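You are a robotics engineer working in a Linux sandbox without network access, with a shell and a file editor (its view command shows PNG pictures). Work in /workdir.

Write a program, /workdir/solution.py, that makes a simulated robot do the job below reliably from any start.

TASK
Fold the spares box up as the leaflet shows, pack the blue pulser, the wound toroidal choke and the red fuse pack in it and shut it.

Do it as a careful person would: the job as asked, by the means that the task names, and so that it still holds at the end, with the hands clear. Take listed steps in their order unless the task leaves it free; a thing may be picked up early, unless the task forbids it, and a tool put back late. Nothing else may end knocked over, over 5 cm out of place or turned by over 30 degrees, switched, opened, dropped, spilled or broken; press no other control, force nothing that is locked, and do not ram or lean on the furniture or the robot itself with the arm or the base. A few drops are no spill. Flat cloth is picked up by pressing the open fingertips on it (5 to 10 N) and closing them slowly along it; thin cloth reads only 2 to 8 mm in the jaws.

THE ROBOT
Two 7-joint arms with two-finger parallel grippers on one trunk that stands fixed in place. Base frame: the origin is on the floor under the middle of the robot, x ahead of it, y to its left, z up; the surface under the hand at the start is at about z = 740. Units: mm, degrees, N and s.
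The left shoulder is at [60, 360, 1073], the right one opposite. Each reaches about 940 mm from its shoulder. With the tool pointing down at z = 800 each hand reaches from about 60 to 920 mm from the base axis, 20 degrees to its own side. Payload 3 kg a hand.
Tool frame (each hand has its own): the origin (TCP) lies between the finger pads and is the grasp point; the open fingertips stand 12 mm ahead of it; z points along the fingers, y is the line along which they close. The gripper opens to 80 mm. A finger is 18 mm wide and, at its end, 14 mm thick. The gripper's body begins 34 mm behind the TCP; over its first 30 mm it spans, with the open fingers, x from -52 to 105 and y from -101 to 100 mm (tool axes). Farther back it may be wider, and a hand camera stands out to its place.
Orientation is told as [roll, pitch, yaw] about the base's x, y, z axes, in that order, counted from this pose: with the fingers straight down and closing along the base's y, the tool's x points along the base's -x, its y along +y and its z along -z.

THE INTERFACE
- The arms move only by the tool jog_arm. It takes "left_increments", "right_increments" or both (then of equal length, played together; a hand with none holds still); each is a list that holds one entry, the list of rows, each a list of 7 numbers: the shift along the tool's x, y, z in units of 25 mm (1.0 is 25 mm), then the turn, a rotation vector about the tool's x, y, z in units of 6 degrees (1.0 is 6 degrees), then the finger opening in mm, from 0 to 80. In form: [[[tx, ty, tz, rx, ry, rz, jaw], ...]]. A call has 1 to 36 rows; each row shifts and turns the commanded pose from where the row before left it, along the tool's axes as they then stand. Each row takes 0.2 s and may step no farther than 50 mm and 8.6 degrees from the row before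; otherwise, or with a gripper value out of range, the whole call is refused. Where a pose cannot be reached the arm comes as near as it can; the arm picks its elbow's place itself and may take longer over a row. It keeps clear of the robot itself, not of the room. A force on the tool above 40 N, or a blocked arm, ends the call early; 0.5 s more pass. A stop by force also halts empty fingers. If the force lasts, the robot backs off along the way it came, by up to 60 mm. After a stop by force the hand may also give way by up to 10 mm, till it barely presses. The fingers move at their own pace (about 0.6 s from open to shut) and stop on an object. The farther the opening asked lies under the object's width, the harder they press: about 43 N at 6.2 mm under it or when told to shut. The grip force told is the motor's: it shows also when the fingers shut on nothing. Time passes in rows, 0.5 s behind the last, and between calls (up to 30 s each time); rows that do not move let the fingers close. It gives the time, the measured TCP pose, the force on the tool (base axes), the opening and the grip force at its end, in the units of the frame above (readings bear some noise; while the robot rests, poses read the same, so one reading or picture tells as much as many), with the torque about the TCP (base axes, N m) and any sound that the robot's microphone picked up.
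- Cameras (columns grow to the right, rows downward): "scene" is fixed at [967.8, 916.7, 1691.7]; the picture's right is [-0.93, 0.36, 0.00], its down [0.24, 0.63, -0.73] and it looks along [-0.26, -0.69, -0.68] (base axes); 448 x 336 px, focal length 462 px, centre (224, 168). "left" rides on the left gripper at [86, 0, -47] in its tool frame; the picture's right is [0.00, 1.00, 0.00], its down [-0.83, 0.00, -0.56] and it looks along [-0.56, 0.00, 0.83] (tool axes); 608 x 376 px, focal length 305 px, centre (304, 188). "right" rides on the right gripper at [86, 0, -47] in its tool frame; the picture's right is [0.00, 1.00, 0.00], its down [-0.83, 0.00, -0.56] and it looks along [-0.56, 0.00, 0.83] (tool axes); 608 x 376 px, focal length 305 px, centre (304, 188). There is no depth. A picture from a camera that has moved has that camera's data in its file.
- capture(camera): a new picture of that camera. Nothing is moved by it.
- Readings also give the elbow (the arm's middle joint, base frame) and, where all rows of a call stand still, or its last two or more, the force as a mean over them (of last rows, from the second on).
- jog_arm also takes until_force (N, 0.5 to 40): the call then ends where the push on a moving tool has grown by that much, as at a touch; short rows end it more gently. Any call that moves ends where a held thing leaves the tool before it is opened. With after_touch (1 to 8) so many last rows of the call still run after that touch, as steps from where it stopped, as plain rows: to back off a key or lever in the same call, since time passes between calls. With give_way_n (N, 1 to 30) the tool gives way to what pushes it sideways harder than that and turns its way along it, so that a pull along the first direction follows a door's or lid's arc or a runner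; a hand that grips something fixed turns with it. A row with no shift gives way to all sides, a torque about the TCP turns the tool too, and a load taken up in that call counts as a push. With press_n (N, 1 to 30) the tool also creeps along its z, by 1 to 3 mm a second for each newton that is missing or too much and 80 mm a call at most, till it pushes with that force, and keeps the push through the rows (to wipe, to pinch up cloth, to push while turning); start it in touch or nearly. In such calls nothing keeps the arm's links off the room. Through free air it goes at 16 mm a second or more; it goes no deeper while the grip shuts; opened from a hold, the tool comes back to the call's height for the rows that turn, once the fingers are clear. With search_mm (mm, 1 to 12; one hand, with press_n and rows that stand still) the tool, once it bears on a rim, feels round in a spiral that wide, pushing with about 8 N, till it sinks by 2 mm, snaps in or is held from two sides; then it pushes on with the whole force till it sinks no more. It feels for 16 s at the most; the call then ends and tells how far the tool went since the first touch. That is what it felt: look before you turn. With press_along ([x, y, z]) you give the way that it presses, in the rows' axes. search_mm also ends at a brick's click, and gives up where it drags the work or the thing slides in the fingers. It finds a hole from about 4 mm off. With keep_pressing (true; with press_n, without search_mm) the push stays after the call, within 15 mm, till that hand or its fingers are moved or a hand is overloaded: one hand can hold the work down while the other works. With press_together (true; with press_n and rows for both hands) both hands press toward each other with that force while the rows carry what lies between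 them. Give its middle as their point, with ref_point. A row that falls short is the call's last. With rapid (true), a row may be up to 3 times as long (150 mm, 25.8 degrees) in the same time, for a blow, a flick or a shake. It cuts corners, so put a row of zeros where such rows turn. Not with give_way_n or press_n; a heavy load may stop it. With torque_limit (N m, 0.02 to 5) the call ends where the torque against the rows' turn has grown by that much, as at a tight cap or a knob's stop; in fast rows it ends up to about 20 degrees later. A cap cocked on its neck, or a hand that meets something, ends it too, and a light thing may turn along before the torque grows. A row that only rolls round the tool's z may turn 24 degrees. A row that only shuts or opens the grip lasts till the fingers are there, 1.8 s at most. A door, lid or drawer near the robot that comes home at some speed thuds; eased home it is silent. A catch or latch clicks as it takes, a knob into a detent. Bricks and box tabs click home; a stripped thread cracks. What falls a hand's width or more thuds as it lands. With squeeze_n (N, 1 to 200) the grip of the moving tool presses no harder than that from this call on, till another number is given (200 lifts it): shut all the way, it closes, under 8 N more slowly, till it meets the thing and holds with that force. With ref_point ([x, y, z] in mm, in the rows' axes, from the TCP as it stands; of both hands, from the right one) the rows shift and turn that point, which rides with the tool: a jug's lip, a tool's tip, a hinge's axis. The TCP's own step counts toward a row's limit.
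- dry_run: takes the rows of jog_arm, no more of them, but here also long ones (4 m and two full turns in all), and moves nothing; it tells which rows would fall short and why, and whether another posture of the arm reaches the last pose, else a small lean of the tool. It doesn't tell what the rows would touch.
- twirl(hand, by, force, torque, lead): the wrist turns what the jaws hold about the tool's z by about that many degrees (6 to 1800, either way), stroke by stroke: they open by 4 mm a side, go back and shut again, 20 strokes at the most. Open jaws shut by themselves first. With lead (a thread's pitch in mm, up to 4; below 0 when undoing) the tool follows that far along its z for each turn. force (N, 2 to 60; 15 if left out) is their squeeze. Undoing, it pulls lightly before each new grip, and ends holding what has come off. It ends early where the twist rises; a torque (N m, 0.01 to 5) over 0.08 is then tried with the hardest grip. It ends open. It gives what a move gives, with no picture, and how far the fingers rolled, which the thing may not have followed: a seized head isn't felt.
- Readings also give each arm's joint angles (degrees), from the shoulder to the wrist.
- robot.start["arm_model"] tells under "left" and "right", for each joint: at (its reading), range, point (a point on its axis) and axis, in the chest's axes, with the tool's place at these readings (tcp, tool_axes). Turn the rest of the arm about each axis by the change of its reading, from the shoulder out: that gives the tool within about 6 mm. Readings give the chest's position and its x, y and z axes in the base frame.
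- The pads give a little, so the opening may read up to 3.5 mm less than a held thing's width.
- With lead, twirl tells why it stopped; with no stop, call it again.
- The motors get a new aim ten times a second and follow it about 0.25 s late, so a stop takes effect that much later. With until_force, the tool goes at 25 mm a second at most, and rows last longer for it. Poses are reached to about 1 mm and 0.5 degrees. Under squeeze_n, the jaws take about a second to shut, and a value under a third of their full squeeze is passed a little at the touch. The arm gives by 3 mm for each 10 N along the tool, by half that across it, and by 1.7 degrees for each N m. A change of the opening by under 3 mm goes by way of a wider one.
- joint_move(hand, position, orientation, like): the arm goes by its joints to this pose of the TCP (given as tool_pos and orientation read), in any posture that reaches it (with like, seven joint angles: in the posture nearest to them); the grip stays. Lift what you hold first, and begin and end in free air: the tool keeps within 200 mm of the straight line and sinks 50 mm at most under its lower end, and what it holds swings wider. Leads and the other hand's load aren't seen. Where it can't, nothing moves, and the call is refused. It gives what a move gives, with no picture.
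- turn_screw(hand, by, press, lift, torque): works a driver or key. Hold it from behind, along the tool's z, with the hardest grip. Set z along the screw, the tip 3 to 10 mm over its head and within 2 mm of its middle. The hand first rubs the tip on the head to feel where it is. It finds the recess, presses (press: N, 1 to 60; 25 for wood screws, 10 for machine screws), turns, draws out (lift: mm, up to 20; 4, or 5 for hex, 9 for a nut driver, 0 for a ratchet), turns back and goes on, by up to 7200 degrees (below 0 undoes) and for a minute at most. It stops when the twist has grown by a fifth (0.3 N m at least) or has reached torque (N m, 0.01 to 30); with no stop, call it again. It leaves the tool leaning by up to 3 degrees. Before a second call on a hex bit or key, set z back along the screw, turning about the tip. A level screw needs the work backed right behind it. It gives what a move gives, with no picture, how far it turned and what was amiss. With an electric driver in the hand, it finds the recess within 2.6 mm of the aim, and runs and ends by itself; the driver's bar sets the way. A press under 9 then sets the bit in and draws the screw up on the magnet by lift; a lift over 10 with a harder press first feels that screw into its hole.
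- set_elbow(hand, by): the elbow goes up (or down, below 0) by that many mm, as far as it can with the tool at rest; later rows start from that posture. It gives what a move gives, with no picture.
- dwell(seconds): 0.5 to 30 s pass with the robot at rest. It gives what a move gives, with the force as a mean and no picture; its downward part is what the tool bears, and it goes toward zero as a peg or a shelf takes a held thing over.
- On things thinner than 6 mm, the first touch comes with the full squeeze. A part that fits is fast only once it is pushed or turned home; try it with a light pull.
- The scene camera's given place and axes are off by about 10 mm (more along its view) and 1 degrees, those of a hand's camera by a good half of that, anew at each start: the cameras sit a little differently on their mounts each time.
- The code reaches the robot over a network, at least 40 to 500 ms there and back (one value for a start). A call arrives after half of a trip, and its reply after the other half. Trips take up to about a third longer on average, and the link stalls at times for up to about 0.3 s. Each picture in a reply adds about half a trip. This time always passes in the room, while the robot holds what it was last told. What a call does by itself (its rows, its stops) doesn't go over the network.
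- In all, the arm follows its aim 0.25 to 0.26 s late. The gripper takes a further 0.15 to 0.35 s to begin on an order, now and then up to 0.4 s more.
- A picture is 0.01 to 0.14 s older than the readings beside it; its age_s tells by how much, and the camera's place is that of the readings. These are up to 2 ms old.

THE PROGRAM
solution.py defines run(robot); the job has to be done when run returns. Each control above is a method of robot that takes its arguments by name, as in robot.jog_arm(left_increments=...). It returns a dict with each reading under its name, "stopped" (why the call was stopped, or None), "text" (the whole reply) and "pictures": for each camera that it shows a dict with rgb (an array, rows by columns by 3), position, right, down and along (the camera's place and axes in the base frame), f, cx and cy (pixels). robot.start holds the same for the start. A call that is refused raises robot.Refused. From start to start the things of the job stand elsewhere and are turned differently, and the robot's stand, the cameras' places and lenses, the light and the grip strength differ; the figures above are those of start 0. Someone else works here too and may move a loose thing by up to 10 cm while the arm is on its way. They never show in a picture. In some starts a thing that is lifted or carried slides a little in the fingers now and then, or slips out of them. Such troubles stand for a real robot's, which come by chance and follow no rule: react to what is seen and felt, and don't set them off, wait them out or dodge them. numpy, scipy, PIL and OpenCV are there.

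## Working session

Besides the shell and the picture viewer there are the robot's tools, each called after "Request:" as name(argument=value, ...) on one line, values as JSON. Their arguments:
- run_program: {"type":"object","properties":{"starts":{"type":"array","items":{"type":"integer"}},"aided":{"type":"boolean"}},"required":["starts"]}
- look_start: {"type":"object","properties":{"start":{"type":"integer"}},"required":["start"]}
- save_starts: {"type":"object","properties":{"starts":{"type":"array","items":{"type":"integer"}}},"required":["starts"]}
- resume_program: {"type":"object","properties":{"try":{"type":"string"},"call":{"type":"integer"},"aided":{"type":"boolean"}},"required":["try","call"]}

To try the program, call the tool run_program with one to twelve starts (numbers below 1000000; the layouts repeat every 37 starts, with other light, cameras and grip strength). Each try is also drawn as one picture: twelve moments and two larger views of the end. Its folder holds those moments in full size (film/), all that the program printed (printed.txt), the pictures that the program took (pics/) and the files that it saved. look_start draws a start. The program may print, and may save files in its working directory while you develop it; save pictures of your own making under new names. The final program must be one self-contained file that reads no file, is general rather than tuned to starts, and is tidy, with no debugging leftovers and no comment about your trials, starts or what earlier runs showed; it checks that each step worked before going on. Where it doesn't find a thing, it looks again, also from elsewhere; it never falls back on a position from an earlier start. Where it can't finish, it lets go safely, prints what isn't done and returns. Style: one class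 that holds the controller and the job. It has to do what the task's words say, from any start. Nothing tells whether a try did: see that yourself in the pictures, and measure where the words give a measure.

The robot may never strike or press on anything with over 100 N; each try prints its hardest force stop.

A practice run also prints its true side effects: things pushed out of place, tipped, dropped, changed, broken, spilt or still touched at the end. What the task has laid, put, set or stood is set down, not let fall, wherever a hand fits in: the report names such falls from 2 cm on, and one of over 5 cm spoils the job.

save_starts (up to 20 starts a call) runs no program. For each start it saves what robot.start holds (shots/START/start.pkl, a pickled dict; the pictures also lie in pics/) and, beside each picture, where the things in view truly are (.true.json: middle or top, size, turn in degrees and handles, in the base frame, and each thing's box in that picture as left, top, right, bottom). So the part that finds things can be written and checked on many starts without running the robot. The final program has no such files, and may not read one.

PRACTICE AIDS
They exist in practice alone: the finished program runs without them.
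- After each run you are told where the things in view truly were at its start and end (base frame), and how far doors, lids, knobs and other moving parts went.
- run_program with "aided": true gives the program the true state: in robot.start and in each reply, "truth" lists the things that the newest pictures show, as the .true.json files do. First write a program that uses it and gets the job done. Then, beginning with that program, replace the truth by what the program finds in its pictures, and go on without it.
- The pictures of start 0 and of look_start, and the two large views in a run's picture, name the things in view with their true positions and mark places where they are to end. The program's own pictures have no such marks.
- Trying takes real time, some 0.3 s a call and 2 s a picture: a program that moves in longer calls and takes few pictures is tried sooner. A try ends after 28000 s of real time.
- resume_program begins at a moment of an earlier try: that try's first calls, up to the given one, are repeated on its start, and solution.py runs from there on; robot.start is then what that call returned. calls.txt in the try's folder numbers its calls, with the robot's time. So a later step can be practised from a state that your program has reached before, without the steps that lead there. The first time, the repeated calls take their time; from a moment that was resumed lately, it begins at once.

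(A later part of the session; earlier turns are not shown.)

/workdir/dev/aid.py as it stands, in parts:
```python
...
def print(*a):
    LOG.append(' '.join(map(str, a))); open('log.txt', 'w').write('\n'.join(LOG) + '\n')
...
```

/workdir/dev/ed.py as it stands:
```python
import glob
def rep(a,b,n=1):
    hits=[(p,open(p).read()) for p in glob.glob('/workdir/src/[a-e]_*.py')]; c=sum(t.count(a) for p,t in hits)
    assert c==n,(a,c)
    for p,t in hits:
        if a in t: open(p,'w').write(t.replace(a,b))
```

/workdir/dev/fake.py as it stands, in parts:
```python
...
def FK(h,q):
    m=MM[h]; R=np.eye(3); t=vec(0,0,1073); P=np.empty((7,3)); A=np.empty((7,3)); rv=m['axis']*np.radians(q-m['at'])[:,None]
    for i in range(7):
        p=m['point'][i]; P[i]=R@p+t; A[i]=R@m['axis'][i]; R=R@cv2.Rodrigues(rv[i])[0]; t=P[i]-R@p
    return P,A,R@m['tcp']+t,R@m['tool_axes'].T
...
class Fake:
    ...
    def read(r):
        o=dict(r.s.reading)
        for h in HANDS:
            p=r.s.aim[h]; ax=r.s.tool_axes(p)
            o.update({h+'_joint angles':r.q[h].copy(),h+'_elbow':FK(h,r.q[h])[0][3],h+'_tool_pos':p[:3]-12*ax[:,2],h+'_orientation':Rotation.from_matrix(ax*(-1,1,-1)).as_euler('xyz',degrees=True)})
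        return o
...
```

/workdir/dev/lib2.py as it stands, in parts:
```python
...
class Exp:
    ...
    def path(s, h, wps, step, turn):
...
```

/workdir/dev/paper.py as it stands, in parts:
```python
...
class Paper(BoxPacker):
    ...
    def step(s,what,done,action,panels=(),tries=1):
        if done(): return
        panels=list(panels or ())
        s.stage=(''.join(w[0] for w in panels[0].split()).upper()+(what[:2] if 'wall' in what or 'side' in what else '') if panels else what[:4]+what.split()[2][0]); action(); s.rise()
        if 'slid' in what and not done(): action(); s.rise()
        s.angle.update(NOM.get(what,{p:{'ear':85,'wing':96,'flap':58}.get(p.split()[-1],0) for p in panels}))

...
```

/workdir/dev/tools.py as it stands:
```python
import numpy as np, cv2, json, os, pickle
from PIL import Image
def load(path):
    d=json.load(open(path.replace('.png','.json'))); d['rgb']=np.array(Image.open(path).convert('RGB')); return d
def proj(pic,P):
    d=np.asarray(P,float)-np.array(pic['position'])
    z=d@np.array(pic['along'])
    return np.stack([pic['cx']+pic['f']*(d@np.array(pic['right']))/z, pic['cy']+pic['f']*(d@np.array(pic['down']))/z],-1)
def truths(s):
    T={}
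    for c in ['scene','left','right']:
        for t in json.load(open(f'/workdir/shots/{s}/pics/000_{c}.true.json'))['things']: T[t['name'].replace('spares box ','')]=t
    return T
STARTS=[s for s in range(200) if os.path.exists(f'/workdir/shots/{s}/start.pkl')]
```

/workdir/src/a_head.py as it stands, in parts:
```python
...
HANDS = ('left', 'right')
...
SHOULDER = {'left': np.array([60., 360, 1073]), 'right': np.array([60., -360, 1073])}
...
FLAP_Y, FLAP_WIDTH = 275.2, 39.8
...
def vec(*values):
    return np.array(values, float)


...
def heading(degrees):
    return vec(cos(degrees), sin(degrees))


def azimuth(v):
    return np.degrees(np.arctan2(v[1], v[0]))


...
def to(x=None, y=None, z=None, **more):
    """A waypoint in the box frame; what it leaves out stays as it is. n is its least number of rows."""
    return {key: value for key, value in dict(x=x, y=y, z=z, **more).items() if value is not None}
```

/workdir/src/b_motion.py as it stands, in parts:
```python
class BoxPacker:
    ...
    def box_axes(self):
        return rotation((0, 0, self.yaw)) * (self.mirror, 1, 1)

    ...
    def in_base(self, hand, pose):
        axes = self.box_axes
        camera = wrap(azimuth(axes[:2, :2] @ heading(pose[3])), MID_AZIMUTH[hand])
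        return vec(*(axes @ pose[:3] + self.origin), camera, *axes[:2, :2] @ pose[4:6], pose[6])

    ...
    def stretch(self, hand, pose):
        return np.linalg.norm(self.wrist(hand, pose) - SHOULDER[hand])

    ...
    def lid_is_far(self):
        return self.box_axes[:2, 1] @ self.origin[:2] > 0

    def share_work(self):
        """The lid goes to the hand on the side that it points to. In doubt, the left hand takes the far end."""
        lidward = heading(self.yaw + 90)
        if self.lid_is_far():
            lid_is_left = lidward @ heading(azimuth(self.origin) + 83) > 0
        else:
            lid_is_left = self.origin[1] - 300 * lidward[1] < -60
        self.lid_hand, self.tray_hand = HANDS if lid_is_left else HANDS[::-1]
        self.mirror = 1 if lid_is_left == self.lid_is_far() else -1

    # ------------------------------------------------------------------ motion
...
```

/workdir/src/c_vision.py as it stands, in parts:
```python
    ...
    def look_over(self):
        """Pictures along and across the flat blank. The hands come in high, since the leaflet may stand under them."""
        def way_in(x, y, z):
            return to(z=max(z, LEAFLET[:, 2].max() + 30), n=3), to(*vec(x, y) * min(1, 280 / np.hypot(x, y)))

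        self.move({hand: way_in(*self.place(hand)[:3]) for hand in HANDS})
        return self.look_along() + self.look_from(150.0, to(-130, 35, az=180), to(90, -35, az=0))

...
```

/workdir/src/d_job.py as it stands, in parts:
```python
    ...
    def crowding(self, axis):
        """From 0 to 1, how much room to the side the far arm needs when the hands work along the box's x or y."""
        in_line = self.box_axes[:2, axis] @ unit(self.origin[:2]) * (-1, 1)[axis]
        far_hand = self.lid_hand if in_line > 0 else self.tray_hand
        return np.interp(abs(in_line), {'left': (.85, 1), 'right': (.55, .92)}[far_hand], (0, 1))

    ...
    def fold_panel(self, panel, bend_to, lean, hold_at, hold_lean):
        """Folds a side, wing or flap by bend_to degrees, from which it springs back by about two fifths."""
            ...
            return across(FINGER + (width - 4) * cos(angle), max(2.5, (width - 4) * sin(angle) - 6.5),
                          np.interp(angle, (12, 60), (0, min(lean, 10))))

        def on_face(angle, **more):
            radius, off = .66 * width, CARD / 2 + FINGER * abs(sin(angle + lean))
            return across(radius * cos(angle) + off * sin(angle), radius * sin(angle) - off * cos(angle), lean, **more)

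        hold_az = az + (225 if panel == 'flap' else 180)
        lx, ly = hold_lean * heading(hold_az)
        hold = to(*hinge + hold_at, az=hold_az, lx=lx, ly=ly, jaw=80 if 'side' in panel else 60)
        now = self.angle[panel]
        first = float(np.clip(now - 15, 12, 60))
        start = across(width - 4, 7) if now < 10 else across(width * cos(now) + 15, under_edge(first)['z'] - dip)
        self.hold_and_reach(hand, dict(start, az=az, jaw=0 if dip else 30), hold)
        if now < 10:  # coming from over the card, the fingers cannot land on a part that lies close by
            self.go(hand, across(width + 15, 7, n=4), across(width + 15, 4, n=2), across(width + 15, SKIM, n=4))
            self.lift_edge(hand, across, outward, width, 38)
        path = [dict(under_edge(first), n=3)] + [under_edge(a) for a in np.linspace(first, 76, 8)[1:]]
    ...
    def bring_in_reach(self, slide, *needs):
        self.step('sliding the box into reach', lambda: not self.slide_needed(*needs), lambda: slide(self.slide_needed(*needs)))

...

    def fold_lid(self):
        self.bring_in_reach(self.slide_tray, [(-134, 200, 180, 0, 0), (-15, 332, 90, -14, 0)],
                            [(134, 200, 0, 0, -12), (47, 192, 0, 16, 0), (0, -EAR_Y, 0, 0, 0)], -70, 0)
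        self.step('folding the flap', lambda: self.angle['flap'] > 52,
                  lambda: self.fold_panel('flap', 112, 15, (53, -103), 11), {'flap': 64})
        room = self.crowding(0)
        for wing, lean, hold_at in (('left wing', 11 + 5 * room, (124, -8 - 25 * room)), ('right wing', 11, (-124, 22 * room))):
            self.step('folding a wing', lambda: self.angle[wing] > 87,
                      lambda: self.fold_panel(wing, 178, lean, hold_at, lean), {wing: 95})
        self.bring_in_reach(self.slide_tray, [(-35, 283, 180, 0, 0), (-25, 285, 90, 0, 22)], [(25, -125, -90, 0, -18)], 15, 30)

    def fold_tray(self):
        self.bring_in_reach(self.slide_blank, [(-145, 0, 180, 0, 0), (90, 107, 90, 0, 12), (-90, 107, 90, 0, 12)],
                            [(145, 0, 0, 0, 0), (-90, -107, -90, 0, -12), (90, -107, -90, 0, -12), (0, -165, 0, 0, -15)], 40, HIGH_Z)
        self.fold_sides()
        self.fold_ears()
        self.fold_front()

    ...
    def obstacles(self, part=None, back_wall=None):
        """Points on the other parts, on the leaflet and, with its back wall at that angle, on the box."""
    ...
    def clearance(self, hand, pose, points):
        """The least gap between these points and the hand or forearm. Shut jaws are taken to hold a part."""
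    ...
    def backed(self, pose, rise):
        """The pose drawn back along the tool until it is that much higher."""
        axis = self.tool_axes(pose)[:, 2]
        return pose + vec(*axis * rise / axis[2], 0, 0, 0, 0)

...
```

```bash
cd /workdir && d=$(ls -d runs/108_start173* | head -1); grep -n "slide_\|shut_lid\|short by" $d/log.txt | cut -c1-260 | head -40; echo; d=$(ls -d runs/103_start138* | head -1); grep -n -A1 "slide_\|shut_lid\|short by" $d/log.txt | cut -c1-300 | head -60; cat dev/scan.py; cat dev/F; cat dev/X
```

```text
9:#9 slide_blank t37 A[-50.8 124.4  13.5] F[1 0 0] w60 B[  44.9 -125.2   13.7] F[0 1 1] w60 | box=[ 0 -7]0t0
124:#133 slide_tray t360 B[  -0.2 -155.8   22.7] F[ 0  1 -1] w49 | box=[  0 -80]0t0 WT=86 IW=93
169:#180 slide_tray t500 B[   0.4 -140.5   22.3] F[ 0 -1  0] w49 | box=[ -1 -65]0t0 WT=84 IW=95 el=0
269:#284 shut_lid t700 A[-27.1 279.5  63.7] F[0 0 0] w40 B[  26.2 -107.5   72.3] F[ 0 -1  0] w0 | er=2
271:#286 shut_lid t703 B[  25.5 -106.6   31.3] F[ 0 -1  0] w0 | er=-1 // right hand out of reach, approached as far as the arm can: row 3 (row 3: joint 4, 6 at its end (1 is at the shoulder); short by 4.0 mm and 0.0 degrees)
284:#296 shut_lid t731 A[-24.7 274.9  63.7] F[0 1 0] w40 B[  26.7 -110.5   73.6] F[0 1 0] w0 | er=-10 flipr=9
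286:#298 shut_lid t736 B[  26.8 -110.4   33.5] F[1 1 0] w0 | er=-1 flipr=0 // right hand out of reach, approached as far as the arm can: row 3 (row 3: joint 4, 6 at its end (1 is at the shoulder); short by 5.0 mm and 0.0 degrees)
299:#308 shut_lid t764 A[-25.4 279.8  63.3] F[0 0 0] w40 B[  27.4 -109.3   71.6] F[0 0 2] w0 | er=-9 flipr=9
301:#310 shut_lid t769 B[  26.6 -109.5   31.4] F[-1  0  0] w0 | er=-1 flipr=0 // right hand out of reach, approached as far as the arm can: row 3 (row 3: joint 4, 6 at its end (1 is at the shoulder); short by 5.0 mm and 0.0 degrees)

10:#10 slide_blank t39 A[-35.6 394.8  12.3] F[ 0 -1  0] w60 B[ 34.9 154.5  11.6] F[0 0 0] w60 | box=[ -3 124]1t0 er=0
11-#11 rise t40 A[-33.2 270.6 128.5] F[-1  0  0] w60 B[ 34.8  30.  129. ] F[ 0 -1 -1] w60 | box=[-3  0]1t0
--
14:#15 slide_blank t48 A[-35.4 274.8  11.7] F[1 0 1] w60 B[35.2 34.9 12. ] F[ 0  0 -1] w60 | box=[-1 30]1t0
15-#16 rise t49 A[-35.7 245.4 128.5] F[0 1 1] w60 B[ 33.1   7.  132. ] F[0 1 0] w60 | box=[-1  2]1t0
--
134:#143 slide_tray t373 B[  -0.9 -219.8   22.8] F[0 0 0] w49 | box=[  -1 -144]0t0 WT=84
135-#144 rise t374 B[ -0.9 -75.7 128.4] F[ 0  0 -1] w49 | box=[-1  1]0t0
--
178:#190 slide_tray t496 B[ 0.8 30.5 22.1] F[-1 -1  0] w49 | box=[ -3 106]-0t0 WT=82 IW=97
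179-#191 rise t498 A[-109.1  129.2  129.7] F[1 0 0] w50 B[ -0.4 -77.  131. ] F[ 1 -1  0] w49 | box=[-3  1]-0t0
--
276:#288 shut_lid t664 A[-28.3 271.3 100.8] F[0 0 0] w40 B[  27.7 -106.6   83.9] F[1 0 2] w0 | el=1 er=2 // left hand out of reach, approached as far as the arm can: row 5 (row 5: joint 7 at its end (1 is at the shoulder); short by 13.0 mm and 0.0 degrees)
277-left q[ 40.  -5.  -5. 166. -95.  10. 119.] e[ 110.  329. 1393.] right q[  22.   53.   10.   72.   -1.   65. -141.] e[ 329. -233. 1202.]
--
289:#298 shut_lid t680 A[-25.9 267.4 101.9] F[0 1 0] w40 B[  25.5 -110.5   84.4] F[ 0 -1  0] w0 |  // left hand out of reach, approached as far as the arm can: row 5 (row 5: joint 7 at its end (1 is at the shoulder); short by 11.0 mm and 0.0 degrees)
290-left q[ 19.  -5.  17. 165. -93.   8. 118.] e[ 108.  322. 1394.] right q[  22.   54.   11.   71.   -2.   66. -141.] e[ 334. -230. 1197.]
--
302:#308 shut_lid t696 A[-26.  270.1 100.7] F[1 0 0] w40 B[  26.1 -109.1   94.9] F[-1  0  0] w0 |  // left hand out of reach, approached as far as the arm can: row 4 (row 4: joint 7 at its end (1 is at the shoulder); short by 5.0 mm and 0.0 degrees)
303-left q[ 13.  -5.  22. 165. -94.   8. 120.] e[ 103.  320. 1393.] right q[  23.   49.   11.   79.   -5.   58. -138.] e[ 322. -231. 1221.]
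import sys; sys.path.insert(0,'/workdir/dev')
from fake import *
import os
def nq(s,h,p):
    ax=s.tool_axes(p); sense=-np.sign(SHOULDER[h][1]); az=azimuth(s.wrist(h,p)-SHOULDER[h])
    q=vec(sense*az,35,0,100,0,45,sense*(az+180-p[3])); return IK(h,q,p[:3]-12*ax[:,2],ax)[0]
def gap(s,A,B):
    return armgap({h:nq(s,h,s.in_base(h,vec(*p,30))) for h,p in ((s.lid_hand,A),(s.tray_hand,B))})
LAY=[n for n in range(37) if n!=7]+[44]
def states():
    if os.path.exists('/tmp/states.pkl'): return pickle.load(open('/tmp/states.pkl','rb'))
    out={}
    for n in LAY:
        s=Paper(n); s.look_over(); s.free_z=130.; s.fold_tray(); s.fold_lid(); s.pack()
        out[n]={st:o for st,_,o,_ in s.track}
    pickle.dump(out,open('/tmp/states.pkl','wb')); return out
ST=states(); PS={n:Paper(n) for n in LAY}
def at(n,st):
    s=PS[n]; s.origin=ST[n][st]; return s
def row(name,st,f,lay=LAY):
    print(f'{name:26s}',' '.join(f'{min(99,f(at(n,st))):3.0f}' for n in lay))
def head(st,lay=LAY):
    print(' '*26,' '.join(f'{n:3d}' for n in lay)); print(' '*26,' '.join(f'{-at(n,st).yaw:3.0f}' for n in lay))
#!/bin/bash
cd /workdir; export OMP_NUM_THREADS=1 OPENBLAS_NUM_THREADS=1
L=${1:-1,4,5,10,13,14,15,16,19,20,21,22,23,25,26,27,28,31,33,35,44}
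python3 dev/fake.py $(echo $L | tr , '\n' | awk 'NR%2' | paste -sd,) > /tmp/f1 2>&1 &
python3 dev/fake.py $(echo $L | tr , '\n' | awk 'NR%2==0' | paste -sd,) > /tmp/f2 2>&1; wait; cat /tmp/f1 /tmp/f2 | sort -n
#!/bin/bash
# X file class run call
cd /workdir; f=$1; shift; dev/mk "exec($(python3 -c "print(repr(open('$f').read()))"), dict(globals(), s=s))" "$@"
```

```bash
cd /workdir && cat dev/fake.py; d=$(ls -d runs/108_start173* | head -1); sed -n 262,275p $d/log.txt | cut -c1-250; d=$(ls -d runs/103_start138* | head -1); sed -n 268,278p $d/log.txt | cut -c1-250
```

```text
"""Paper run with a pseudo-inverse model of the arms: elbow y, joint ends, flips."""
import sys; sys.path.insert(0,'/workdir/dev')
from paper import *
MM=pickle.load(open('/workdir/shots/0/start.pkl','rb'))['arm_model']
MM={h:{k:np.array(v,float) for k,v in MM[h].items() if k in('at','range','point','axis','tcp','tool_axes')} for h in HANDS}
def FK(h,q):
    m=MM[h]; R=np.eye(3); t=vec(0,0,1073); P=np.empty((7,3)); A=np.empty((7,3)); rv=m['axis']*np.radians(q-m['at'])[:,None]
    for i in range(7):
        p=m['point'][i]; P[i]=R@p+t; A[i]=R@m['axis'][i]; R=R@cv2.Rodrigues(rv[i])[0]; t=P[i]-R@p
    return P,A,R@m['tcp']+t,R@m['tool_axes'].T
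def jac(P,A,t):
    d=t-P; return np.r_[(A[:,[1,2,0]]*d[:,[2,0,1]]-A[:,[2,0,1]]*d[:,[1,2,0]]).T/300,A.T]
def IK(h,q,pos,R,it=40):
    rg=MM[h]['range']; q=q.copy()
    for _ in range(it):
        P,A,t,Rn=FK(h,q); e=np.r_[(pos-t)/300,cv2.Rodrigues(R@Rn.T)[0].ravel()]
        if abs(e).max()<2e-3: break
        J=jac(P,A,t); d=J.T@np.linalg.solve(J@J.T+2e-3*np.eye(6),e)
        blk=((q<=rg[:,0])&(d<0))|((q>=rg[:,1])&(d>0))
        if blk.any(): J[:,blk]=0; d=J.T@np.linalg.solve(J@J.T+2e-3*np.eye(6),e)
        d=np.degrees(d); q=np.clip(q+d*min(1,12/(abs(d).max()+1e-9)),*rg.T)
    return q,abs(e).max()
def spheres(h,q):
    P,A,t,R=FK(h,vec(*q)); z=R[:,2]; E=P[3]
    W=P[5]-A[5]*((P[5]-t)@A[5]); T=t+z*((W-t)@z); f=A[4]*np.sign(A[4]@(W-E)); n=U(np.cross(T-W,z))*(1 if h=='left' else -1); n4=A[3]
    C=[(E-60*n4,E+60*n4,60),(W-310*f,W-210*f,60),(W-200*f-70*n,W-88*n,42),(W-40*n,W+5*n,52),(W,T,45),(T-20*z,T+80*z,45)]
    return np.concatenate([np.linspace(a,b,8) for a,b,_ in C]),np.repeat([c[2] for c in C],8)
def armgap(q):
    (a,ra),(b,rb)=(spheres(h,q[h]) for h in HANDS)
    return (np.linalg.norm(a[:,None]-b,axis=2)-ra[:,None]-rb).min()
class Fake:
    class Refused(Exception): pass
    def __init__(r,s,start): r.s=s; r.start=start; r.q={h:vec(*start[h+'_joint angles']) for h in HANDS}; r.count={'j':0,'e':0}
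    def read(r):
        o=dict(r.s.reading)
        for h in HANDS:
            p=r.s.aim[h]; ax=r.s.tool_axes(p)
            o.update({h+'_joint angles':r.q[h].copy(),h+'_elbow':FK(h,r.q[h])[0][3],h+'_tool_pos':p[:3]-12*ax[:,2],h+'_orientation':Rotation.from_matrix(ax*(-1,1,-1)).as_euler('xyz',degrees=True)})
        return o
    def joint_move(r,hand,position,orientation,like):
        R=Rotation.from_euler('xyz',orientation,degrees=True).as_matrix()*(-1,1,-1)
        q,e=IK(hand,np.clip(vec(*like),*MM[hand]['range'].T),vec(*position),R)
        if e>.01: r.s.flag(hand,'ref',1); raise r.Refused()
        r.s.flag(hand,'jm',max(np.linalg.norm(FK(hand,a)[2]-position) for a in np.linspace(q,r.q[hand],5)),25)
        r.q[hand]=q; r.count['j']+=1; r.s.trace(hand,'jm'); return r.read()
    def set_elbow(r,hand,by):
        q=r.q[hand]; P,A,t,R=FK(hand,q); z0=P[3,2]; r.count['e']+=1
        for _ in range(60):
            P,A,_,_=FK(hand,q); n=np.linalg.svd(jac(P,A,t))[2][-1]; g=np.cross(A[:3],P[3]-P[:3])[:,2]@n[:3]
            q2,e=IK(hand,np.clip(q+4*n*np.sign(g*by),*MM[hand]['range'].T),t,R); z=FK(hand,q2)[0][3,2]
            if e>.01 or (z-P[3,2])*np.sign(by)<.05 or abs(z-z0)>abs(by): break
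            q=q2
        r.q[hand]=q; r.s.trace(hand,'se'); return r.read()
class Arms(Paper):
    travel=BoxPacker.travel
    if hasattr(BoxPacker,'untwist'): untwist=BoxPacker.untwist
    if hasattr(BoxPacker,'square_arm'): square_arm=BoxPacker.square_arm
    def __init__(s,n,seed=0):
        super().__init__(n); s.robot=Fake(s,s.robot.start); s.res={}; s.show=None
        if seed:
            g=np.random.default_rng(seed*100+n); d=vec(g.uniform(-35,35),g.uniform(-5,35),0); s.origin=s.first_origin=s.origin+d; s.yaw+=g.uniform(-6,6); s.share_work()
    def flag(s,h,k,v,least=0):
        key=(s.stage,h[0].upper()+k)
        if v>least: s.res[key]=max(v,s.res.get(key,0))
    def trace(s,h,w):
        if s.show and s.stage in s.show[1:] and h[0]==s.show[0]: print(' ',s.stage,w,s.robot.q[h].round().astype(int),s.aim[h][:6].round().astype(int),round(FK(h,s.robot.q[h])[0][3,1]))
    def jog(s,tracks,**o):
        last=dict(s.aim)
        for i in range(max(map(len,tracks.values()))+1):
            s.flag('g','',30-armgap(s.robot.q))
            for h,ps in tracks.items():
                p=ps[min(i,len(ps)-1)]
                if abs(p-last[h])[:6].max()<.01: continue
                last[h]=p; ax=s.tool_axes(p); q0=s.robot.q[h]; q,e=IK(h,q0,p[:3]-12*ax[:,2],ax); s.robot.q[h]=q
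                'all' in (s.show or ()) and s.stage in s.show and h[0]==s.show[0] and print('    ',q.round().astype(int),p[:6].round().astype(int),round(e*300)); s.flag(h,'miss',e*300,6); s.flag(h,'jump',abs(q-q0).max(),35)
                P=FK(h,q)[0]; u=P[4]-P[0]; s.flag(h,'in',-(P[3]-P[0])@U(np.cross([0,0,P[0,1]],u)),130)
                if h=='right': s.flag(h,'y',-P[3,1],392)
                for j in np.flatnonzero(abs(q[:,None]-MM[h]['range']).min(1)<1): s.flag(h,'end',j+1)
        t=super().jog(tracks,**o); s.reading=s.robot.read()
        for h in tracks: s.trace(h,[f.name for f in __import__('traceback').extract_stack() if f.name not in('jog','move','go')][-1][:8] if s.show else '')
        return t
if __name__=='__main__':
  for a in sys.argv[1].split(','):
    n,_,seed=a.partition('.'); s=Arms(int(n),int(seed or 0)); s.show=sys.argv[2:]
    try: eval(__import__('os').environ.get('DO') or open('/workdir/dev/ALL').read()); s.rise()
    except RuntimeError as e: print(e)
    o={}
    for (st,k),v in s.res.items(): o.setdefault(st,[]).append(f'{k}{v:.0f}')
    print(a,int(s.yaw),s.origin[:2].round().astype(int),*s.robot.count.values(),' '.join(st+':'+','.join(v) for st,v in o.items()),flush=True)
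#278 rise t686 A[-40.   13.1 198. ] F[ 0  0 -1] w40 | el=1
#281 fit q0.84 err[ 0.2 -0.5 -0.1] 
#281 part pulser True [-0.8  0.1  0.3]  least0.86
#281 part choke True [-0.7 -2.   5. ]  least0.86
#281 part pack True [-0.9 -1.8 -1.9]  least0.86
#282 joint_move left [ 47.   6.   1. 131.  -0.  44. -30.]
#283 station t698 A[-27.1 279.2 198.5] F[1 1 0] w40 B[  27.4 -107.7  152.9] F[0 0 0] w0 | box=[-1  0]0t0
#284 shut_lid t700 A[-27.1 279.5  63.7] F[0 0 0] w40 B[  26.2 -107.5   72.3] F[ 0 -1  0] w0 | er=2
#285 joint_move right [  3.  13.  50. 174.  32. -26.   8.]
#286 shut_lid t703 B[  25.5 -106.6   31.3] F[ 0 -1  0] w0 | er=-1 // right hand out of reach, approached as far as the arm can: row 3 (row 3: joint 4, 6 at its end (1 is at the shoulder); short by 4.0 mm and 0.0 degrees)
left q[  21.   62.   10.   59.    5.   78. -144.] e[ 353.  234. 1153.] right q[ 52.  21.  -6. 172.   1. -32.  35.] e[ 187. -218. 1338.]
shutting the lid: a hand could not reach its place
#287 let_go t705 A[-27.  279.7  64.1] F[1 0 0] w70 | 
#288 let_go t708 B[  25.7 -106.7   31.2] F[ 1  0 -1] w70 | 
#281 part pack True [ 0.7 -0.4  0.9]  least0.6
#282 rise t651 B[-37.4  10.2 199.5] F[ 0 -1  0] w40 | 
#285 fit q0.82 err[-1.1 -1.1 -0.6] 
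#285 part pulser True [-0.4  1.   0.3]  least0.86
#285 part // choke True [ -0.5   0.3 -19. ]  least0.86
#285 part pack True [ 1.1  1.2 -0.5]  least0.86
#286 station t659 A[-27.2 272.2 149.2] F[0 0 0] w40 B[  26.  -109.8  197.7] F[0 0 0] w0 | el=-8
#287 joint_move left [ 38. -20.   1. 174. -57.  12.  85.]
#288 shut_lid t664 A[-28.3 271.3 100.8] F[0 0 0] w40 B[  27.7 -106.6   83.9] F[1 0 2] w0 | el=1 er=2 // left hand out of reach, approached as far as the arm can: row 5 (row 5: joint 7 at its end (1 is at the shoulder); short by 13.0 mm and 0.0 degree
left q[ 40.  -5.  -5. 166. -95.  10. 119.] e[ 110.  329. 1393.] right q[  22.   53.   10.   72.   -1.   65. -141.] e[ 329. -233. 1202.]
shutting the lid: a hand could not reach its place
```

```bash
cd /workdir && cat dev/paper.py | head -60; grep -n "def share_work" -A10 /tmp/src_102/b_motion.py; ls runs/103_start138*/ ; ls runs | tail -5
```

```text
"""Paper run: follows the job on every layout without the simulator; reports arm gaps and stretch per stage."""
import sys,glob; sys.path.insert(0,'/workdir/dev')
from tools import *
exec(''.join(open(f).read() for f in sorted(glob.glob('/workdir/src/[a-d]_*.py'))))
U=lambda v:v/np.linalg.norm(v)
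def armpts(s,h,pose):
    up=-s.tool_axes(pose)[:,2]; tip=pose[:3]; S=SHOULDER[h]
    T=tip+222*up; d=S-T; W=T+88*U(d-up*(d@up)); v=W-S; L=np.linalg.norm(v); v=v/L
    a=(L*L+327**2-393**2)/(2*L); E=S+a*v+np.sqrt(max(0,327**2-a*a))*U(np.array([0,0,1])-v*v[2])
    k=[E,W,T+30*up,tip+170*up]
    n=43*U(np.cross(T-W,-up)); assert n@np.cross([0,0,1],v)>0
    return np.concatenate([np.linspace(u,w,12) for u,w in zip(k,k[1:])]+[np.linspace(W+.2*(T-W),W+.4*(E-W),12)+n])
NOM={'raising the first side':{'left side':40},'folding the second side':{'right side':82},'folding the first side':{'left side':82},
 'lifting the inner wall':{'inner wall':67},'raising the front wall':{'front wall':41},'locking the inner wall':{'front wall':90,'wall top':80,'inner wall':100,'left side':90,'right side':90},'folding the back wall':{'back wall':39}}
NAMES=['left side','right side','left front ear','right front ear','left back ear','right back ear','front wall','wall top','inner wall','back wall','lid','left wing','right wing','flap']
class Paper(BoxPacker):
    def __init__(s,n):
        class Rb: start=pickle.load(open(f'/workdir/shots/{n}/start.pkl','rb'))
        super().__init__(Rb); s.T=truths(n); b=s.T['spares box']; s.origin=vec(*b['centre'][:2],740); s.yaw=b['yaw']; s.first_origin=s.origin
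        s.share_work() if hasattr(s,'share_work') else s.share(); s.track=[]; s.stage='start'; s.k=0
        T=s.T; s.parts = {k: (vec(*T[k]['centre'][:2], TABLE), T[k]['yaw'], PARTS[k]) for k in PARTS}; s.reading=dict(s.reading,left_width=45,right_width=45); s.notes=[]
        s.leaflet=pickle.load(open(f'/tmp/leaf_{n}.pkl','rb'))
        if 'leaflet' in T: s.leaflet = (LEAFLET - (0, 96.5, 0)) @ rotation((0, 0, T['leaflet']['yaw'])).T + (*T['leaflet']['centre'][:2], TABLE)
        s.true_leaflet=L=s.leaflet; f=L[:2].mean(0); s.leaflet=f+1.02*(L-f)-6*U(np.cross([0,0,1],L[1]-L[0]))
    def locate(s,*a): pass
    def look(s,*a): pass
    def travel(s,h,*w): s.go(h,*w)
    def untwist(s,h): pass
    def transfer(s,part,x,y,az,f):
        c,h,p=s.plan_grasp(part,s.angle['back wall']); s.reading[h+'_width']=p[6]-22; c2,w=s.plan_carry(part,s.angle['back wall'],h,p,x,y,az)
        s.notes.append(f"{part[0]}{h[0].upper()}{np.hypot(*p[4:6]):.0f}/{c:.0f}+{c2:.0f}"+(f"z{w[0][2]-740:.0f}" if w[0][2]>840 else '')+'*'*(f==0))
        super().transfer(part,x,y,az,f); c,_,z=s.parts[part]; s.parts[part]=c,s.aim[h][3],z
    def share(s):
        n = vec(-s.origin[1], s.origin[0], 0); ax = s.box_axes
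        if ax[:, 1] @ n < 0: s.lid_hand, s.tray_hand = 'right', 'left'
        s.mirror = -1 if (ax[:, 0] @ n > 0) == (s.lid_hand == 'left') else 1
    def jog(s,tracks,**o):
        for i in range(max(map(len,tracks.values()))):
            for h,p in tracks.items(): s.aim[h]=p[i].copy()
            s.track.append((s.stage,{h:s.aim[h].copy() for h in HANDS},s.origin.copy(),dict(s.angle)))
        return 'click'
    def measured(s,h): return s.aim[h].copy() if hasattr(s,'track') else super().measured(h)
    def force(s,h): return vec(0,0,25*(s.stage!='shut'))
    def skim_table(s,*a): pass
    def bear_on(s,hand,w,away,depth,push): s.go(hand,w(depth)); return depth
    def survey(s,*a,**k): pass
    def step(s,what,done,action,panels=(),tries=1):
        if done(): return
        panels=list(panels or ())
        s.stage=(''.join(w[0] for w in panels[0].split()).upper()+(what[:2] if 'wall' in what or 'side' in what else '') if panels else what[:4]+what.split()[2][0]); action(); s.rise()
        if 'slid' in what and not done(): action(); s.rise()
        s.angle.update(NOM.get(what,{p:{'ear':85,'wing':96,'flap':58}.get(p.split()[-1],0) for p in panels}))

# hand boxes in (tool x, tool y, height above tip)
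BOX={'body':((-27,27),(-100,100),(46,115)),'block':((-52,-27),(-25,25),(62,99)),'cam':((27,105),(-23,23),(52,100)),'neck':((-45,45),(-45,45),(115,200))}
def surf(b):
    g=np.stack(np.meshgrid(*[np.linspace(lo,hi,int((hi-lo)/12)+2) for lo,hi in b]),-1).reshape(-1,3); B=np.array(b)
    return g[((g==B[:,0])|(g==B[:,1])).any(1)]
PTS=np.concatenate([surf(b) for b in BOX.values()])
def handpts(s,p): return (PTS*[1,1,-1])@s.tool_axes(p).T+p[:3]
78:    def share_work(self):
79-        """The lid goes to the hand on the side that it points to."""
80-        leftward = heading(azimuth(self.origin) + 83)
81-        self.lid_hand, self.tray_hand = HANDS if heading(self.yaw + 90) @ leftward > 0 else HANDS[::-1]
82-        self.mirror = -1 if (heading(self.yaw) @ leftward > 0) == (self.lid_hand == 'left') else 1
83-
84-    # ------------------------------------------------------------------ motion
85-
86-    def interpolate(self, hand, waypoints, before=None):
87-        pose, poses = self.aim[hand] if before is None else before, []
88-        for waypoint in waypoints:
calls.txt
film
film.png
log.txt
pics
printed.txt
records.pkl
solution.py
108_start161
108_start164
108_start173
108_start175
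108_start183
```

```bash
cd /workdir && cat dev/ALL; python3 -c "
import pickle
m=pickle.load(open('shots/0/start.pkl','rb'))['arm_model']; print(m['right']['range'],m['left']['range'])"; python3 dev/fake.py 25 r BW; python3 dev/fake.py 25 l BW | head -5; dev/F 1,4,10,19,25,26,27,35,25.1,25.2,25.3,26.1,26.2,4.1,4.2,10.1,10.2,1.1,19.1
```

```text
s.look_over(),setattr(s,"free_z",130.),s.fold_tray(),s.fold_lid(),s.pack(),setattr(s,"stage","shut"),s.shut_lid()
[[-164.0, 164.0], [-99.0, 99.0], [-164.0, 164.0], [6.0, 174.0], [-164.0, 164.0], [-33.0, 179.0], [-209.0, 119.0]] [[-164.0, 164.0], [-99.0, 99.0], [-164.0, 164.0], [6.0, 174.0], [-164.0, 164.0], [-33.0, 179.0], [-209.0, 119.0]]
25 -80 [410 -60] 13 0 RSfo:G20 LSfo:G12 FWlo:G1 F:G1 LW:G44 RW:G31 shut:Ry412,Rjump49,Rend6
25 -80 [410 -60] 13 0 RSfo:G20 LSfo:G12 FWlo:G1 F:G1 LW:G44 RW:G31 shut:Ry412,Rjump49,Rend6
1 -91 [408  34] 10 0 RSfo:G9 LFE:G5 FWra:G12 FWlo:G15 slidb:G24 F:G21 LW:G57 RW:G16 shut:Rjump49,Rend7,G19
1.1 -87 [419  33] 7 0 RSfo:G10 LFE:G14 FWra:G9 FWlo:G18 slidb:G22 F:G20 LW:G63 RW:G27 shut:Rjump47,Rend7,G17
4 -90 [389 -14] 17 0 slidb:G23 LSra:G23 RSfo:G37 LSfo:G27 FWlo:G5 F:G18 LW:G57 RW:G12 BWfo:Lin186,Lend7,Lmiss66 packb:Ljm122 shut:Rjump73,Rin158,Rend7,Rjm26,G20
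4.1 -93 [394  17] 14 0 LSra:G18 RSfo:G48 LSfo:G27 LFE:G1 FWra:G10 FWlo:G12 slidb:G23 F:G20 LW:G54 RW:G11 shut:Rend7,G19
4.2 -88 [408  11] 16 0 LSra:G16 RSfo:G43 LSfo:G29 FWlo:G1 slidb:G14 F:G19 LW:G56 RW:G13 BWfo:Lin182,Lend7,Ljump36,Lmiss67 packb:Ljm122 shut:Rjump50,Rend7,G22
10 -86 [394  21] 14 0 slidb:G19 LSra:G19 RSfo:G41 LSfo:G21 F:G19 LW:G55 RW:G9 shut:Rjump56,Rend7,G13
10.1 -83 [421  33] 12 0 LSra:G7 RSfo:G38 LSfo:G19 slidb:G10 F:G18 LW:G60 RW:G20 shut:G13
10.2 -87 [406  44] 12 0 LSra:G13 RSfo:G48 LSfo:G19 FWra:G0 slidb:G14 F:G20 LW:G54 RW:G14 shut:Rjump38,Rend7,G17
19 -102 [332 -40] 17 0 LSra:G45 RSfo:G25 LFE:G13 FWra:G6 FWlo:G15 slidb:G19 F:G18 LW:G86 RW:G19 shut:Ry466,Rend7,Rjump77,Rjm69,Rin132,G10
19.1 -98 [354 -27] 16 0 LSra:G40 RSfo:G40 LSfo:G3 LFE:G12 FWra:G4 FWlo:G14 slidb:G18 F:G18 LW:G42 packr:Ry395 shut:Ry457,Rjump92,Rend7,G18,Rin237
25 -80 [410 -60] 13 0 RSfo:G20 LSfo:G12 FWlo:G1 F:G1 LW:G44 RW:G31 shut:Ry412,Rjump49,Rend6
25.1 -81 [413 -46] 10 0 RSfo:G24 LSfo:G13 FWlo:G2 F:G3 LW:G48 RW:G33 shut:Rjump88,Ry467,Rend7,Rjm132
25.2 -74 [438 -56] 7 0 RSfo:G15 LSfo:G17 FWlo:G1 LW:G47 RW:G49 shut:Ry398
25.3 -78 [421 -51] 8 0 RSfo:G23 LSfo:G19 FWlo:G0 LW:G47 RW:G38 shut:Rend6
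26 -80 [426  16] 12 0 LSra:G8 RSfo:G37 LSfo:G29 FWlo:G0 F:G2 LW:G38 RW:G18 shut:G5
26.1 -85 [391  55] 12 0 LSra:G20 RSfo:G63 LSfo:G27 slidb:G13 F:G21 LW:G54 RW:G17 shut:G16
26.2 -74 [440  32] 10 0 LSra:G1 RSfo:G33 LSfo:G24 FWlo:G0 F:G1 LW:G45 RW:G36 shut:G3
27 84 [583  50] 7 0 start:G15 slidb:G41 LSra:G22 RSfo:G8 LSfo:G18 RBE:G7 FWra:G14 FWlo:G24 F:G25 LW:G44 RW:G20 BWfo:G36 shut:G49
35 68 [ 629 -112] 8 0 FWlo:G28 F:G20 LW:G25 RW:G57 shut:Ljm28,G7
```

```bash
cd /workdir && for n in 25 25.1 19 4; do python3 dev/fake.py $n r shut; python3 dev/fake.py $n l shut | head -4; done
```

```text
  shut station [ 38 -17   9 163   5  34  33] [ 308 -105  906  190    0    0] -359
  shut shut_lid [ 35   9  17 173  18 -23  24] [ 308 -105  812  190  -16  -13] -266
  shut shut_lid [ 37  23  11 167  13 -31  24] [ 325 -101  767  190  -16  -13] -228
  shut shut_lid [ 24  12  33 174  27 -27  18] [ 290 -108  807  190  -16  -13] -265
  shut shut_lid [ 21  14  28 167  25 -22  12] [345 -98 806 190 -16 -13] -271
  shut shut_lid [ 21  15  28 167  25 -23  12] [345 -98 803 190 -16 -13] -269
  shut shut_lid [ 21  15  28 168  25 -24  13] [338 -99 802 190 -16 -13] -268
  shut shut_lid [ 22  14  31 172  26 -27  16] [ 308 -105  803  190  -16  -13] -265
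  shut shut_lid [ 78  -6 -37 158  -8  27  39] [346 -98 870 190   0   0] -341
  shut rise [ 74 -19 -34 156 -16  41  44] [346 -98 938 190   0   0] -409
25 -80 [410 -60] 13 0 RSfo:G20 LSfo:G12 FWlo:G1 F:G1 LW:G44 RW:G31 shut:Ry412,Rjump49,Rend6
  shut station [  13   49   21   63   -2   87 -140] [663  11 940  10  22   4] 264
  shut shut_lid [  14   57   20   66   -4   76 -141] [663  11 825  10  22   4] 259
  shut shut_lid [  13   23   30  120    7   54 -132] [421 -32 874  10  22   4] 277
  shut shut_lid [  12   30   32  120   11   54 -135] [388 -38 832  10  31   5] 272
  shut station [ 28 -18  22 160  11  37  31] [310 -88 920 189   0   0] -344
  shut shut_lid [ -49   39   76  160 -113   32  119] [310 -88 812 189 -16 -13] -467
  shut jm [ 41  10  14 171  21 -22  24] [310 -88 812 189 -16 -13] -256
  shut shut_lid [ 38  23  13 165  17 -30  24] [328 -85 767 189 -16 -13] -222
  shut shut_lid [ 47  11  11 173  20 -25  29] [292 -90 807 189 -16 -13] -248
  shut shut_lid [ 41  13   8 166  14 -20  25] [348 -82 806 189 -16 -13] -252
  shut shut_lid [ 41  14   8 166  14 -21  25] [348 -82 803 189 -16 -13] -249
  shut shut_lid [ 42  14   8 166  15 -22  26] [341 -83 802 189 -16 -13] -248
  shut shut_lid [ 45  13  10 170  18 -24  27] [310 -88 803 189 -16 -13] -246
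  shut shut_lid [105  -7 -63 156 -13  28  45] [348 -82 870 189   0   0] -342
  shut rise [ 95 -23 -54 153 -27  44  55] [348 -82 940 189   0   0] -431
25.1 -81 [413 -46] 10 0 RSfo:G24 LSfo:G13 FWlo:G2 F:G3 LW:G48 RW:G33 shut:Rjump88,Ry467,Rend7,Rjm132
  shut station [  13   50   21   62   -3   88 -141] [668  20 940   9  22   3] 266
  shut shut_lid [  13   58   20   65   -4   77 -143] [668  20 825   9  22   3] 261
  shut shut_lid [  12   22   30  121    7   54 -135] [425 -17 874   9  22   3] 282
  shut shut_lid [  11   29   31  121   11   55 -137] [392 -23 832   9  31   5] 276
  shut station [ 49 -17  16 163   9  34  69] [221 -43 906 168   0   0] -360
  shut shut_lid [-35 -15 101 166 -40   2 119] [221 -43 812 168 -19  -2] -237
  shut jm [145  15 -79 166 -40   2 119] [221 -43 812 168 -19  -2] -237
  shut shut_lid [122  27 -56 163 -35 -10 117] [238 -46 767 168 -19  -2] -166
  shut shut_lid [147  17 -77 167 -32   1 117] [203 -39 807 168 -19  -2] -233
  shut shut_lid [132  18 -71 165 -35  -2 110] [258 -50 806 168 -19  -2] -216
  shut shut_lid [130  19 -69 165 -34  -3 110] [258 -50 803 168 -19  -2] -211
  shut shut_lid [131  19 -69 165 -34  -3 111] [251 -49 802 168 -19  -2] -211
  shut shut_lid [140  18 -73 166 -32  -1 114] [221 -43 803 168 -19  -2] -221
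  shut shut_lid [127 -28 -79 159 -48  37 103] [258 -51 870 168   0   0] -417
  shut rise [118 -36 -67 158 -46  49 103] [258 -51 917 168   0   0] -466
19 -102 [332 -40] 17 0 LSra:G45 RSfo:G25 LFE:G13 FWra:G6 FWlo:G15 slidb:G19 F:G18 LW:G86 RW:G19 shut:Ry466,Rend7,Rjump77,Rjm69,Rin132,G10
  shut station [  30   47    9   63    3   90 -155] [594 -69 940 -12  22  -5] 203
  shut shut_lid [  31   55    8   67    2   79 -156] [594 -69 825 -12  22  -5] 193
  shut shut_lid [  33   15   15  128   11   56 -151] [353 -17 874 -12  22  -5] 256
  shut shut_lid [  32   21   16  127   14   59 -154] [320 -11 832 -12  30  -6] 240
  shut jm [ 48   4   0 133   0  43 -42] [401  25 940 270   0   0] -282
  shut station [ 48 -16   8 156   3  40  53] [280 -40 939 180   0   0] -360
  shut shut_lid [122  27 -72 161 -61 -19 119] [280 -40 812 180 -18 -10] -176
  shut jm [ 99  13 -31 166  25 -15  45] [280 -40 812 180 -18 -10] -214
  shut shut_lid [ 81  24 -19 162  10 -23  55] [298 -40 767 180 -18 -10] -167
  shut shut_lid [101  14 -29 167  27 -16  46] [262 -40 807 180 -18 -10] -209
  shut shut_lid [ 86  16 -26 163  15 -15  47] [318 -40 806 180 -18 -10] -207
  shut shut_lid [ 85  16 -25 163  14 -16  47] [318 -40 803 180 -18 -10] -204
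  shut shut_lid [ 86  16 -25 164  15 -16  48] [311 -40 802 180 -18 -10] -203
  shut shut_lid [ 94  15 -27 166  22 -17  48] [280 -40 803 180 -18 -10] -204
  shut shut_lid [153   9 -98 154  19  29  37] [319 -40 870 180   0   0] -270
  shut rise [ 164   32 -110  150   40   50   22] [319 -40 940 180   0   0] -245
4 -90 [389 -14] 17 0 slidb:G23 LSra:G23 RSfo:G37 LSfo:G27 FWlo:G5 F:G18 LW:G57 RW:G12 BWfo:Lin186,Lend7,Lmiss66 packb:Ljm122 shut:Rjump73,Rin158,Rend7,Rjm26,G20
  shut station [  31   47   -6   64   14   90 -156] [651  12 940   0  22   0] 220
  shut shut_lid [  31   54   -5   67   15   79 -158] [651  12 825   0  22   0] 209
  shut shut_lid [  43   16   -2  126   18   57 -151] [404  12 874   0  22   0] 251
  shut shut_lid [  41   22    0  125   23   60 -155] [371  12 832   0  31   0] 233
```

```bash
cd /workdir && cp -r src /tmp/src_108 && cat > /tmp/e.py <<'EOF'
exec(open('/workdir/dev/ed.py').read())
rep('''        """The lid goes to the hand on the side that it points to. In doubt, the left hand takes the far end."""
        lidward = heading(self.yaw + 90)
        if self.lid_is_far():
            lid_is_left = lidward @ heading(azimuth(self.origin) + 83) > 0
        else:
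            lid_is_left = self.origin[1] - 300 * lidward[1] < -60
        self.lid_hand, self.tray_hand = HANDS if lid_is_left else HANDS[::-1]
        self.mirror = 1 if lid_is_left == self.lid_is_far() else -1
''','''        """The lid goes to the hand on the side that it points to."""
        leftward = heading(azimuth(self.origin) + 83)
        self.lid_hand, self.tray_hand = HANDS if heading(self.yaw + 90) @ leftward > 0 else HANDS[::-1]
        self.mirror = -1 if (heading(self.yaw) @ leftward > 0) == (self.lid_hand == 'left') else 1
''')
rep('''        lx, ly = hold_lean * heading(hold_az)
        hold = to(*hinge + hold_at, az=hold_az,''','''        (x, y), (lx, ly) = hinge + hold_at, hold_lean * heading(hold_az)
        hold = to(x, min(y, FLAP_Y - 55), az=hold_az,''')
rep('''        self.step('folding the flap', lambda: self.angle['flap'] > 52,
                  lambda: self.fold_panel('flap', 112, 15, (53, -103), 11), {'flap': 64})
        room = self.crowding(0)
        for wing, lean, hold_at in (('left wing', 11 + 5 * room, (124, -8 - 25 * room)), ('right wing', 11, (-124, 22 * room))):
            self.step('folding a wing', lambda: self.angle[wing] > 87,
                      lambda: self.fold_panel(wing, 178, lean, hold_at, lean), {wing: 95})
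        self.bring_in_reach(self.slide_tray, [(-35, 283, 180, 0, 0), (-25, 285, 90, 0, 22)], [(25, -125, -90, 0, -18)], 15, 30)
''','''        self.fold_flap()
        room = self.crowding(0)
        for wing, lean, hold_at in (('left wing', 11 + 5 * room, (124, -8 - 25 * room)), ('right wing', 11, (-124, 22 * room))):
            self.step('folding a wing', lambda: self.angle[wing] > 87,
                      lambda: self.fold_panel(wing, 178, lean, hold_at, lean), {wing: 95})
        self.fold_flap()
        self.bring_in_reach(self.slide_tray, [(-35, 283, 180, 0, 0), (-25, 265, 90, 0, 22)], [(25, -110, -90, 0, -18)], 15, 30)
''')
rep('''    def fold_lid(self):
''','''    def fold_flap(self):
        self.step('folding the flap', lambda: self.angle['flap'] > 52,
                  lambda: self.fold_panel('flap', 112, 15, (53, -103), 11), {'flap': 64})

    def fold_lid(self):
''')
EOF
python3 /tmp/e.py; sed -i "s/'folding the back wall':{'back wall':39}/'folding the back wall':{'back wall':23}/" dev/paper.py; grep -n "103_start138" -r dev | head -2; python3 - <<'EOF'
import sys; sys.path.insert(0,'/workdir/dev')
from fake import *
for q4 in (27,40,50,59,66,72,80,160,166,170,174):
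    P,A,t,R=FK('left',vec(0,30,0,q4,0,60,0)); W=P[5]-A[5]*((P[5]-t)@A[5]); print(q4,round(np.linalg.norm(W-SHOULDER['left'])),end='; ')
EOF
d=$(ls -d runs/108_start150* | head -1); grep "shut_lid" $d/log.txt | cut -c1-200
```

```text
27 719; 40 715; 50 705; 59 691; 66 678; 72 664; 80 644; 160 292; 166 258; 170 235; 174 213; #273 shut_lid t619 A[-26.3 275.3  69. ] F[0 0 0] w40 B[  26.2 -108.6   71.2] F[ 0  0 -1] w0 | 
#274 shut_lid t621 B[ 25.9 -91.   26.4] F[0 0 1] w0 | 
#275 shut_lid t626 A[-26.4  14.9 134.8] F[ 0  1 -1] w40 | box=[ 0 -2]1t1 LB=90 BW=90 LID=39 el=1
#276 shut_lid t628 B[  25.9 -126.6   66.5] F[1 1 0] w0 | box=[ 0 -5]1t0 LID=37
#277 shut_lid t630 A[-26.2 -18.6  93.1] F[-1  0  2] w40 | box=[-1 -8]1t0 LID=65
#278 shut_lid t632 B[ 25.  -72.5  62.3] F[ 0 -2 -6] w0 | box=[ 0 -7]2t0 LID=62 FL=107
#279 shut_lid t634 A[-26.  -21.9  81.7] F[0 3 5] w40 B[ 24.6 -71.9  61.7] F[-1 -3 -2] w0 | LID=73 FL=122
#280 shut_lid t636 A[-26.3 -23.2  75.3] F[0 2 5] w40 B[ 25.2 -78.9  60.8] F[ 0 -3 -2] w0 | LID=78 FL=112
#281 shut_lid t637 B[  25.2 -108.    63.1] F[0 1 0] w0 | FL=96
#282 shut_lid t641 A[-27.  -27.3  55.8] F[ 1 -1  0] w40 | box=[-1 -8]2t0 BW=87 LID=92 FL=88
#283 shut_lid t644 A[-26.8 130.  150.7] F[-1 -1  1] w40 B[ 24.4 -70.5 129.8] F[0 0 0] w0 | 
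```

```bash
cd /workdir && cat > /tmp/a.py <<'EOF'
import sys; sys.path.insert(0,'/workdir/dev')
from fake import *
import inspect
class Q(Paper):
    def slide_needed(s, lid_places, tray_places, most, height):
        r=super().slide_needed(lid_places, tray_places, most, height)
        if most==15 and not hasattr(s,'seen'):
            s.seen=1
            print('slide',r,'origin',s.origin.round(),'slid',round(s.box_axes[:,1]@(s.origin-s.first_origin)),s.lid_hand,s.mirror)
            for slide in np.arange(-80,41,20)+r:
                poses = [(hand, s.in_base(hand, vec(x, y + slide, 0, *turn, 30))) for hand, places in ((s.lid_hand, lid_places), (s.tray_hand, tray_places)) for x, y, *turn in places]
                print(slide,[round(s.stretch(h,p)) for h,p in poses],[round(s.clearance(h,s.backed(p,height),s.obstacles())) for h,p in poses])
        return r
for n in map(int,sys.argv[1:]):
    s=Q(n); print(n,s.origin.round(),round(s.yaw)); s.look_over(); s.free_z=130.; s.fold_tray(); s.fold_lid()
EOF
python3 /tmp/a.py 27 25 35 19 4
```

```text
27 [665.  41. 740.] 84
slide 90.0 origin [667.  41. 740.] slid -2 left -1
10.0 [339, 315, 773] [23, 6, 51]
30.0 [323, 301, 756] [18, 1, 59]
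50.0 [307, 288, 739] [12, -4, 71]
70.0 [293, 275, 722] [7, -9, 85]
90.0 [278, 263, 706] [2, -13, 92]
110.0 [264, 251, 689] [-3, -17, 103]
130.0 [251, 240, 673] [-8, -21, 114]
25 [541. -37. 740.] -80
slide -40.0 origin [469. -50. 740.] slid -73 left 1
-120.0 [584, 642, 223] [108, 91, -26]
-100.0 [599, 658, 234] [113, 95, -22]
-80.0 [614, 673, 246] [118, 99, -18]
-60.0 [630, 689, 258] [123, 103, -13]
-40.0 [645, 705, 271] [129, 105, -8]
-20.0 [661, 722, 285] [134, 108, -3]
0.0 [677, 738, 299] [139, 112, 2]
35 [564. -86. 740.] 68
slide 0 origin [ 629. -112.  740.] slid -70 left -1
-80 [462, 427, 731] [66, 45, 11]
-60 [444, 410, 714] [60, 39, 10]
-40 [426, 393, 698] [54, 33, 13]
-20 [408, 376, 681] [47, 27, 31]
0 [390, 360, 665] [41, 22, 26]
20 [373, 344, 648] [35, 16, 26]
40 [356, 329, 632] [29, 10, 26]
19 [517. -79. 740.] -102
slide -30.0 origin [381. -50. 740.] slid -139 left 1
-110.0 [569, 633, 285] [103, 108, 4]
-90.0 [586, 651, 284] [109, 114, 3]
-70.0 [604, 669, 284] [115, 120, 2]
-50.0 [622, 687, 285] [121, 126, 2]
-30.0 [639, 705, 287] [127, 131, 3]
-10.0 [657, 724, 291] [133, 116, 4]
10.0 [675, 742, 295] [139, 103, 5]
4 [505. -14. 740.] -90
slide -25.0 origin [434. -14. 740.] slid -71 left 1
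-105.0 [571, 634, 277] [103, 93, -2]
-85.0 [587, 651, 283] [109, 93, 0]
-65.0 [604, 668, 290] [115, 96, 2]
-45.0 [622, 686, 298] [121, 100, 5]
-25.0 [639, 704, 307] [126, 105, 7]
-5.0 [656, 721, 316] [132, 110, 11]
15.0 [674, 739, 326] [138, 118, 14]
```

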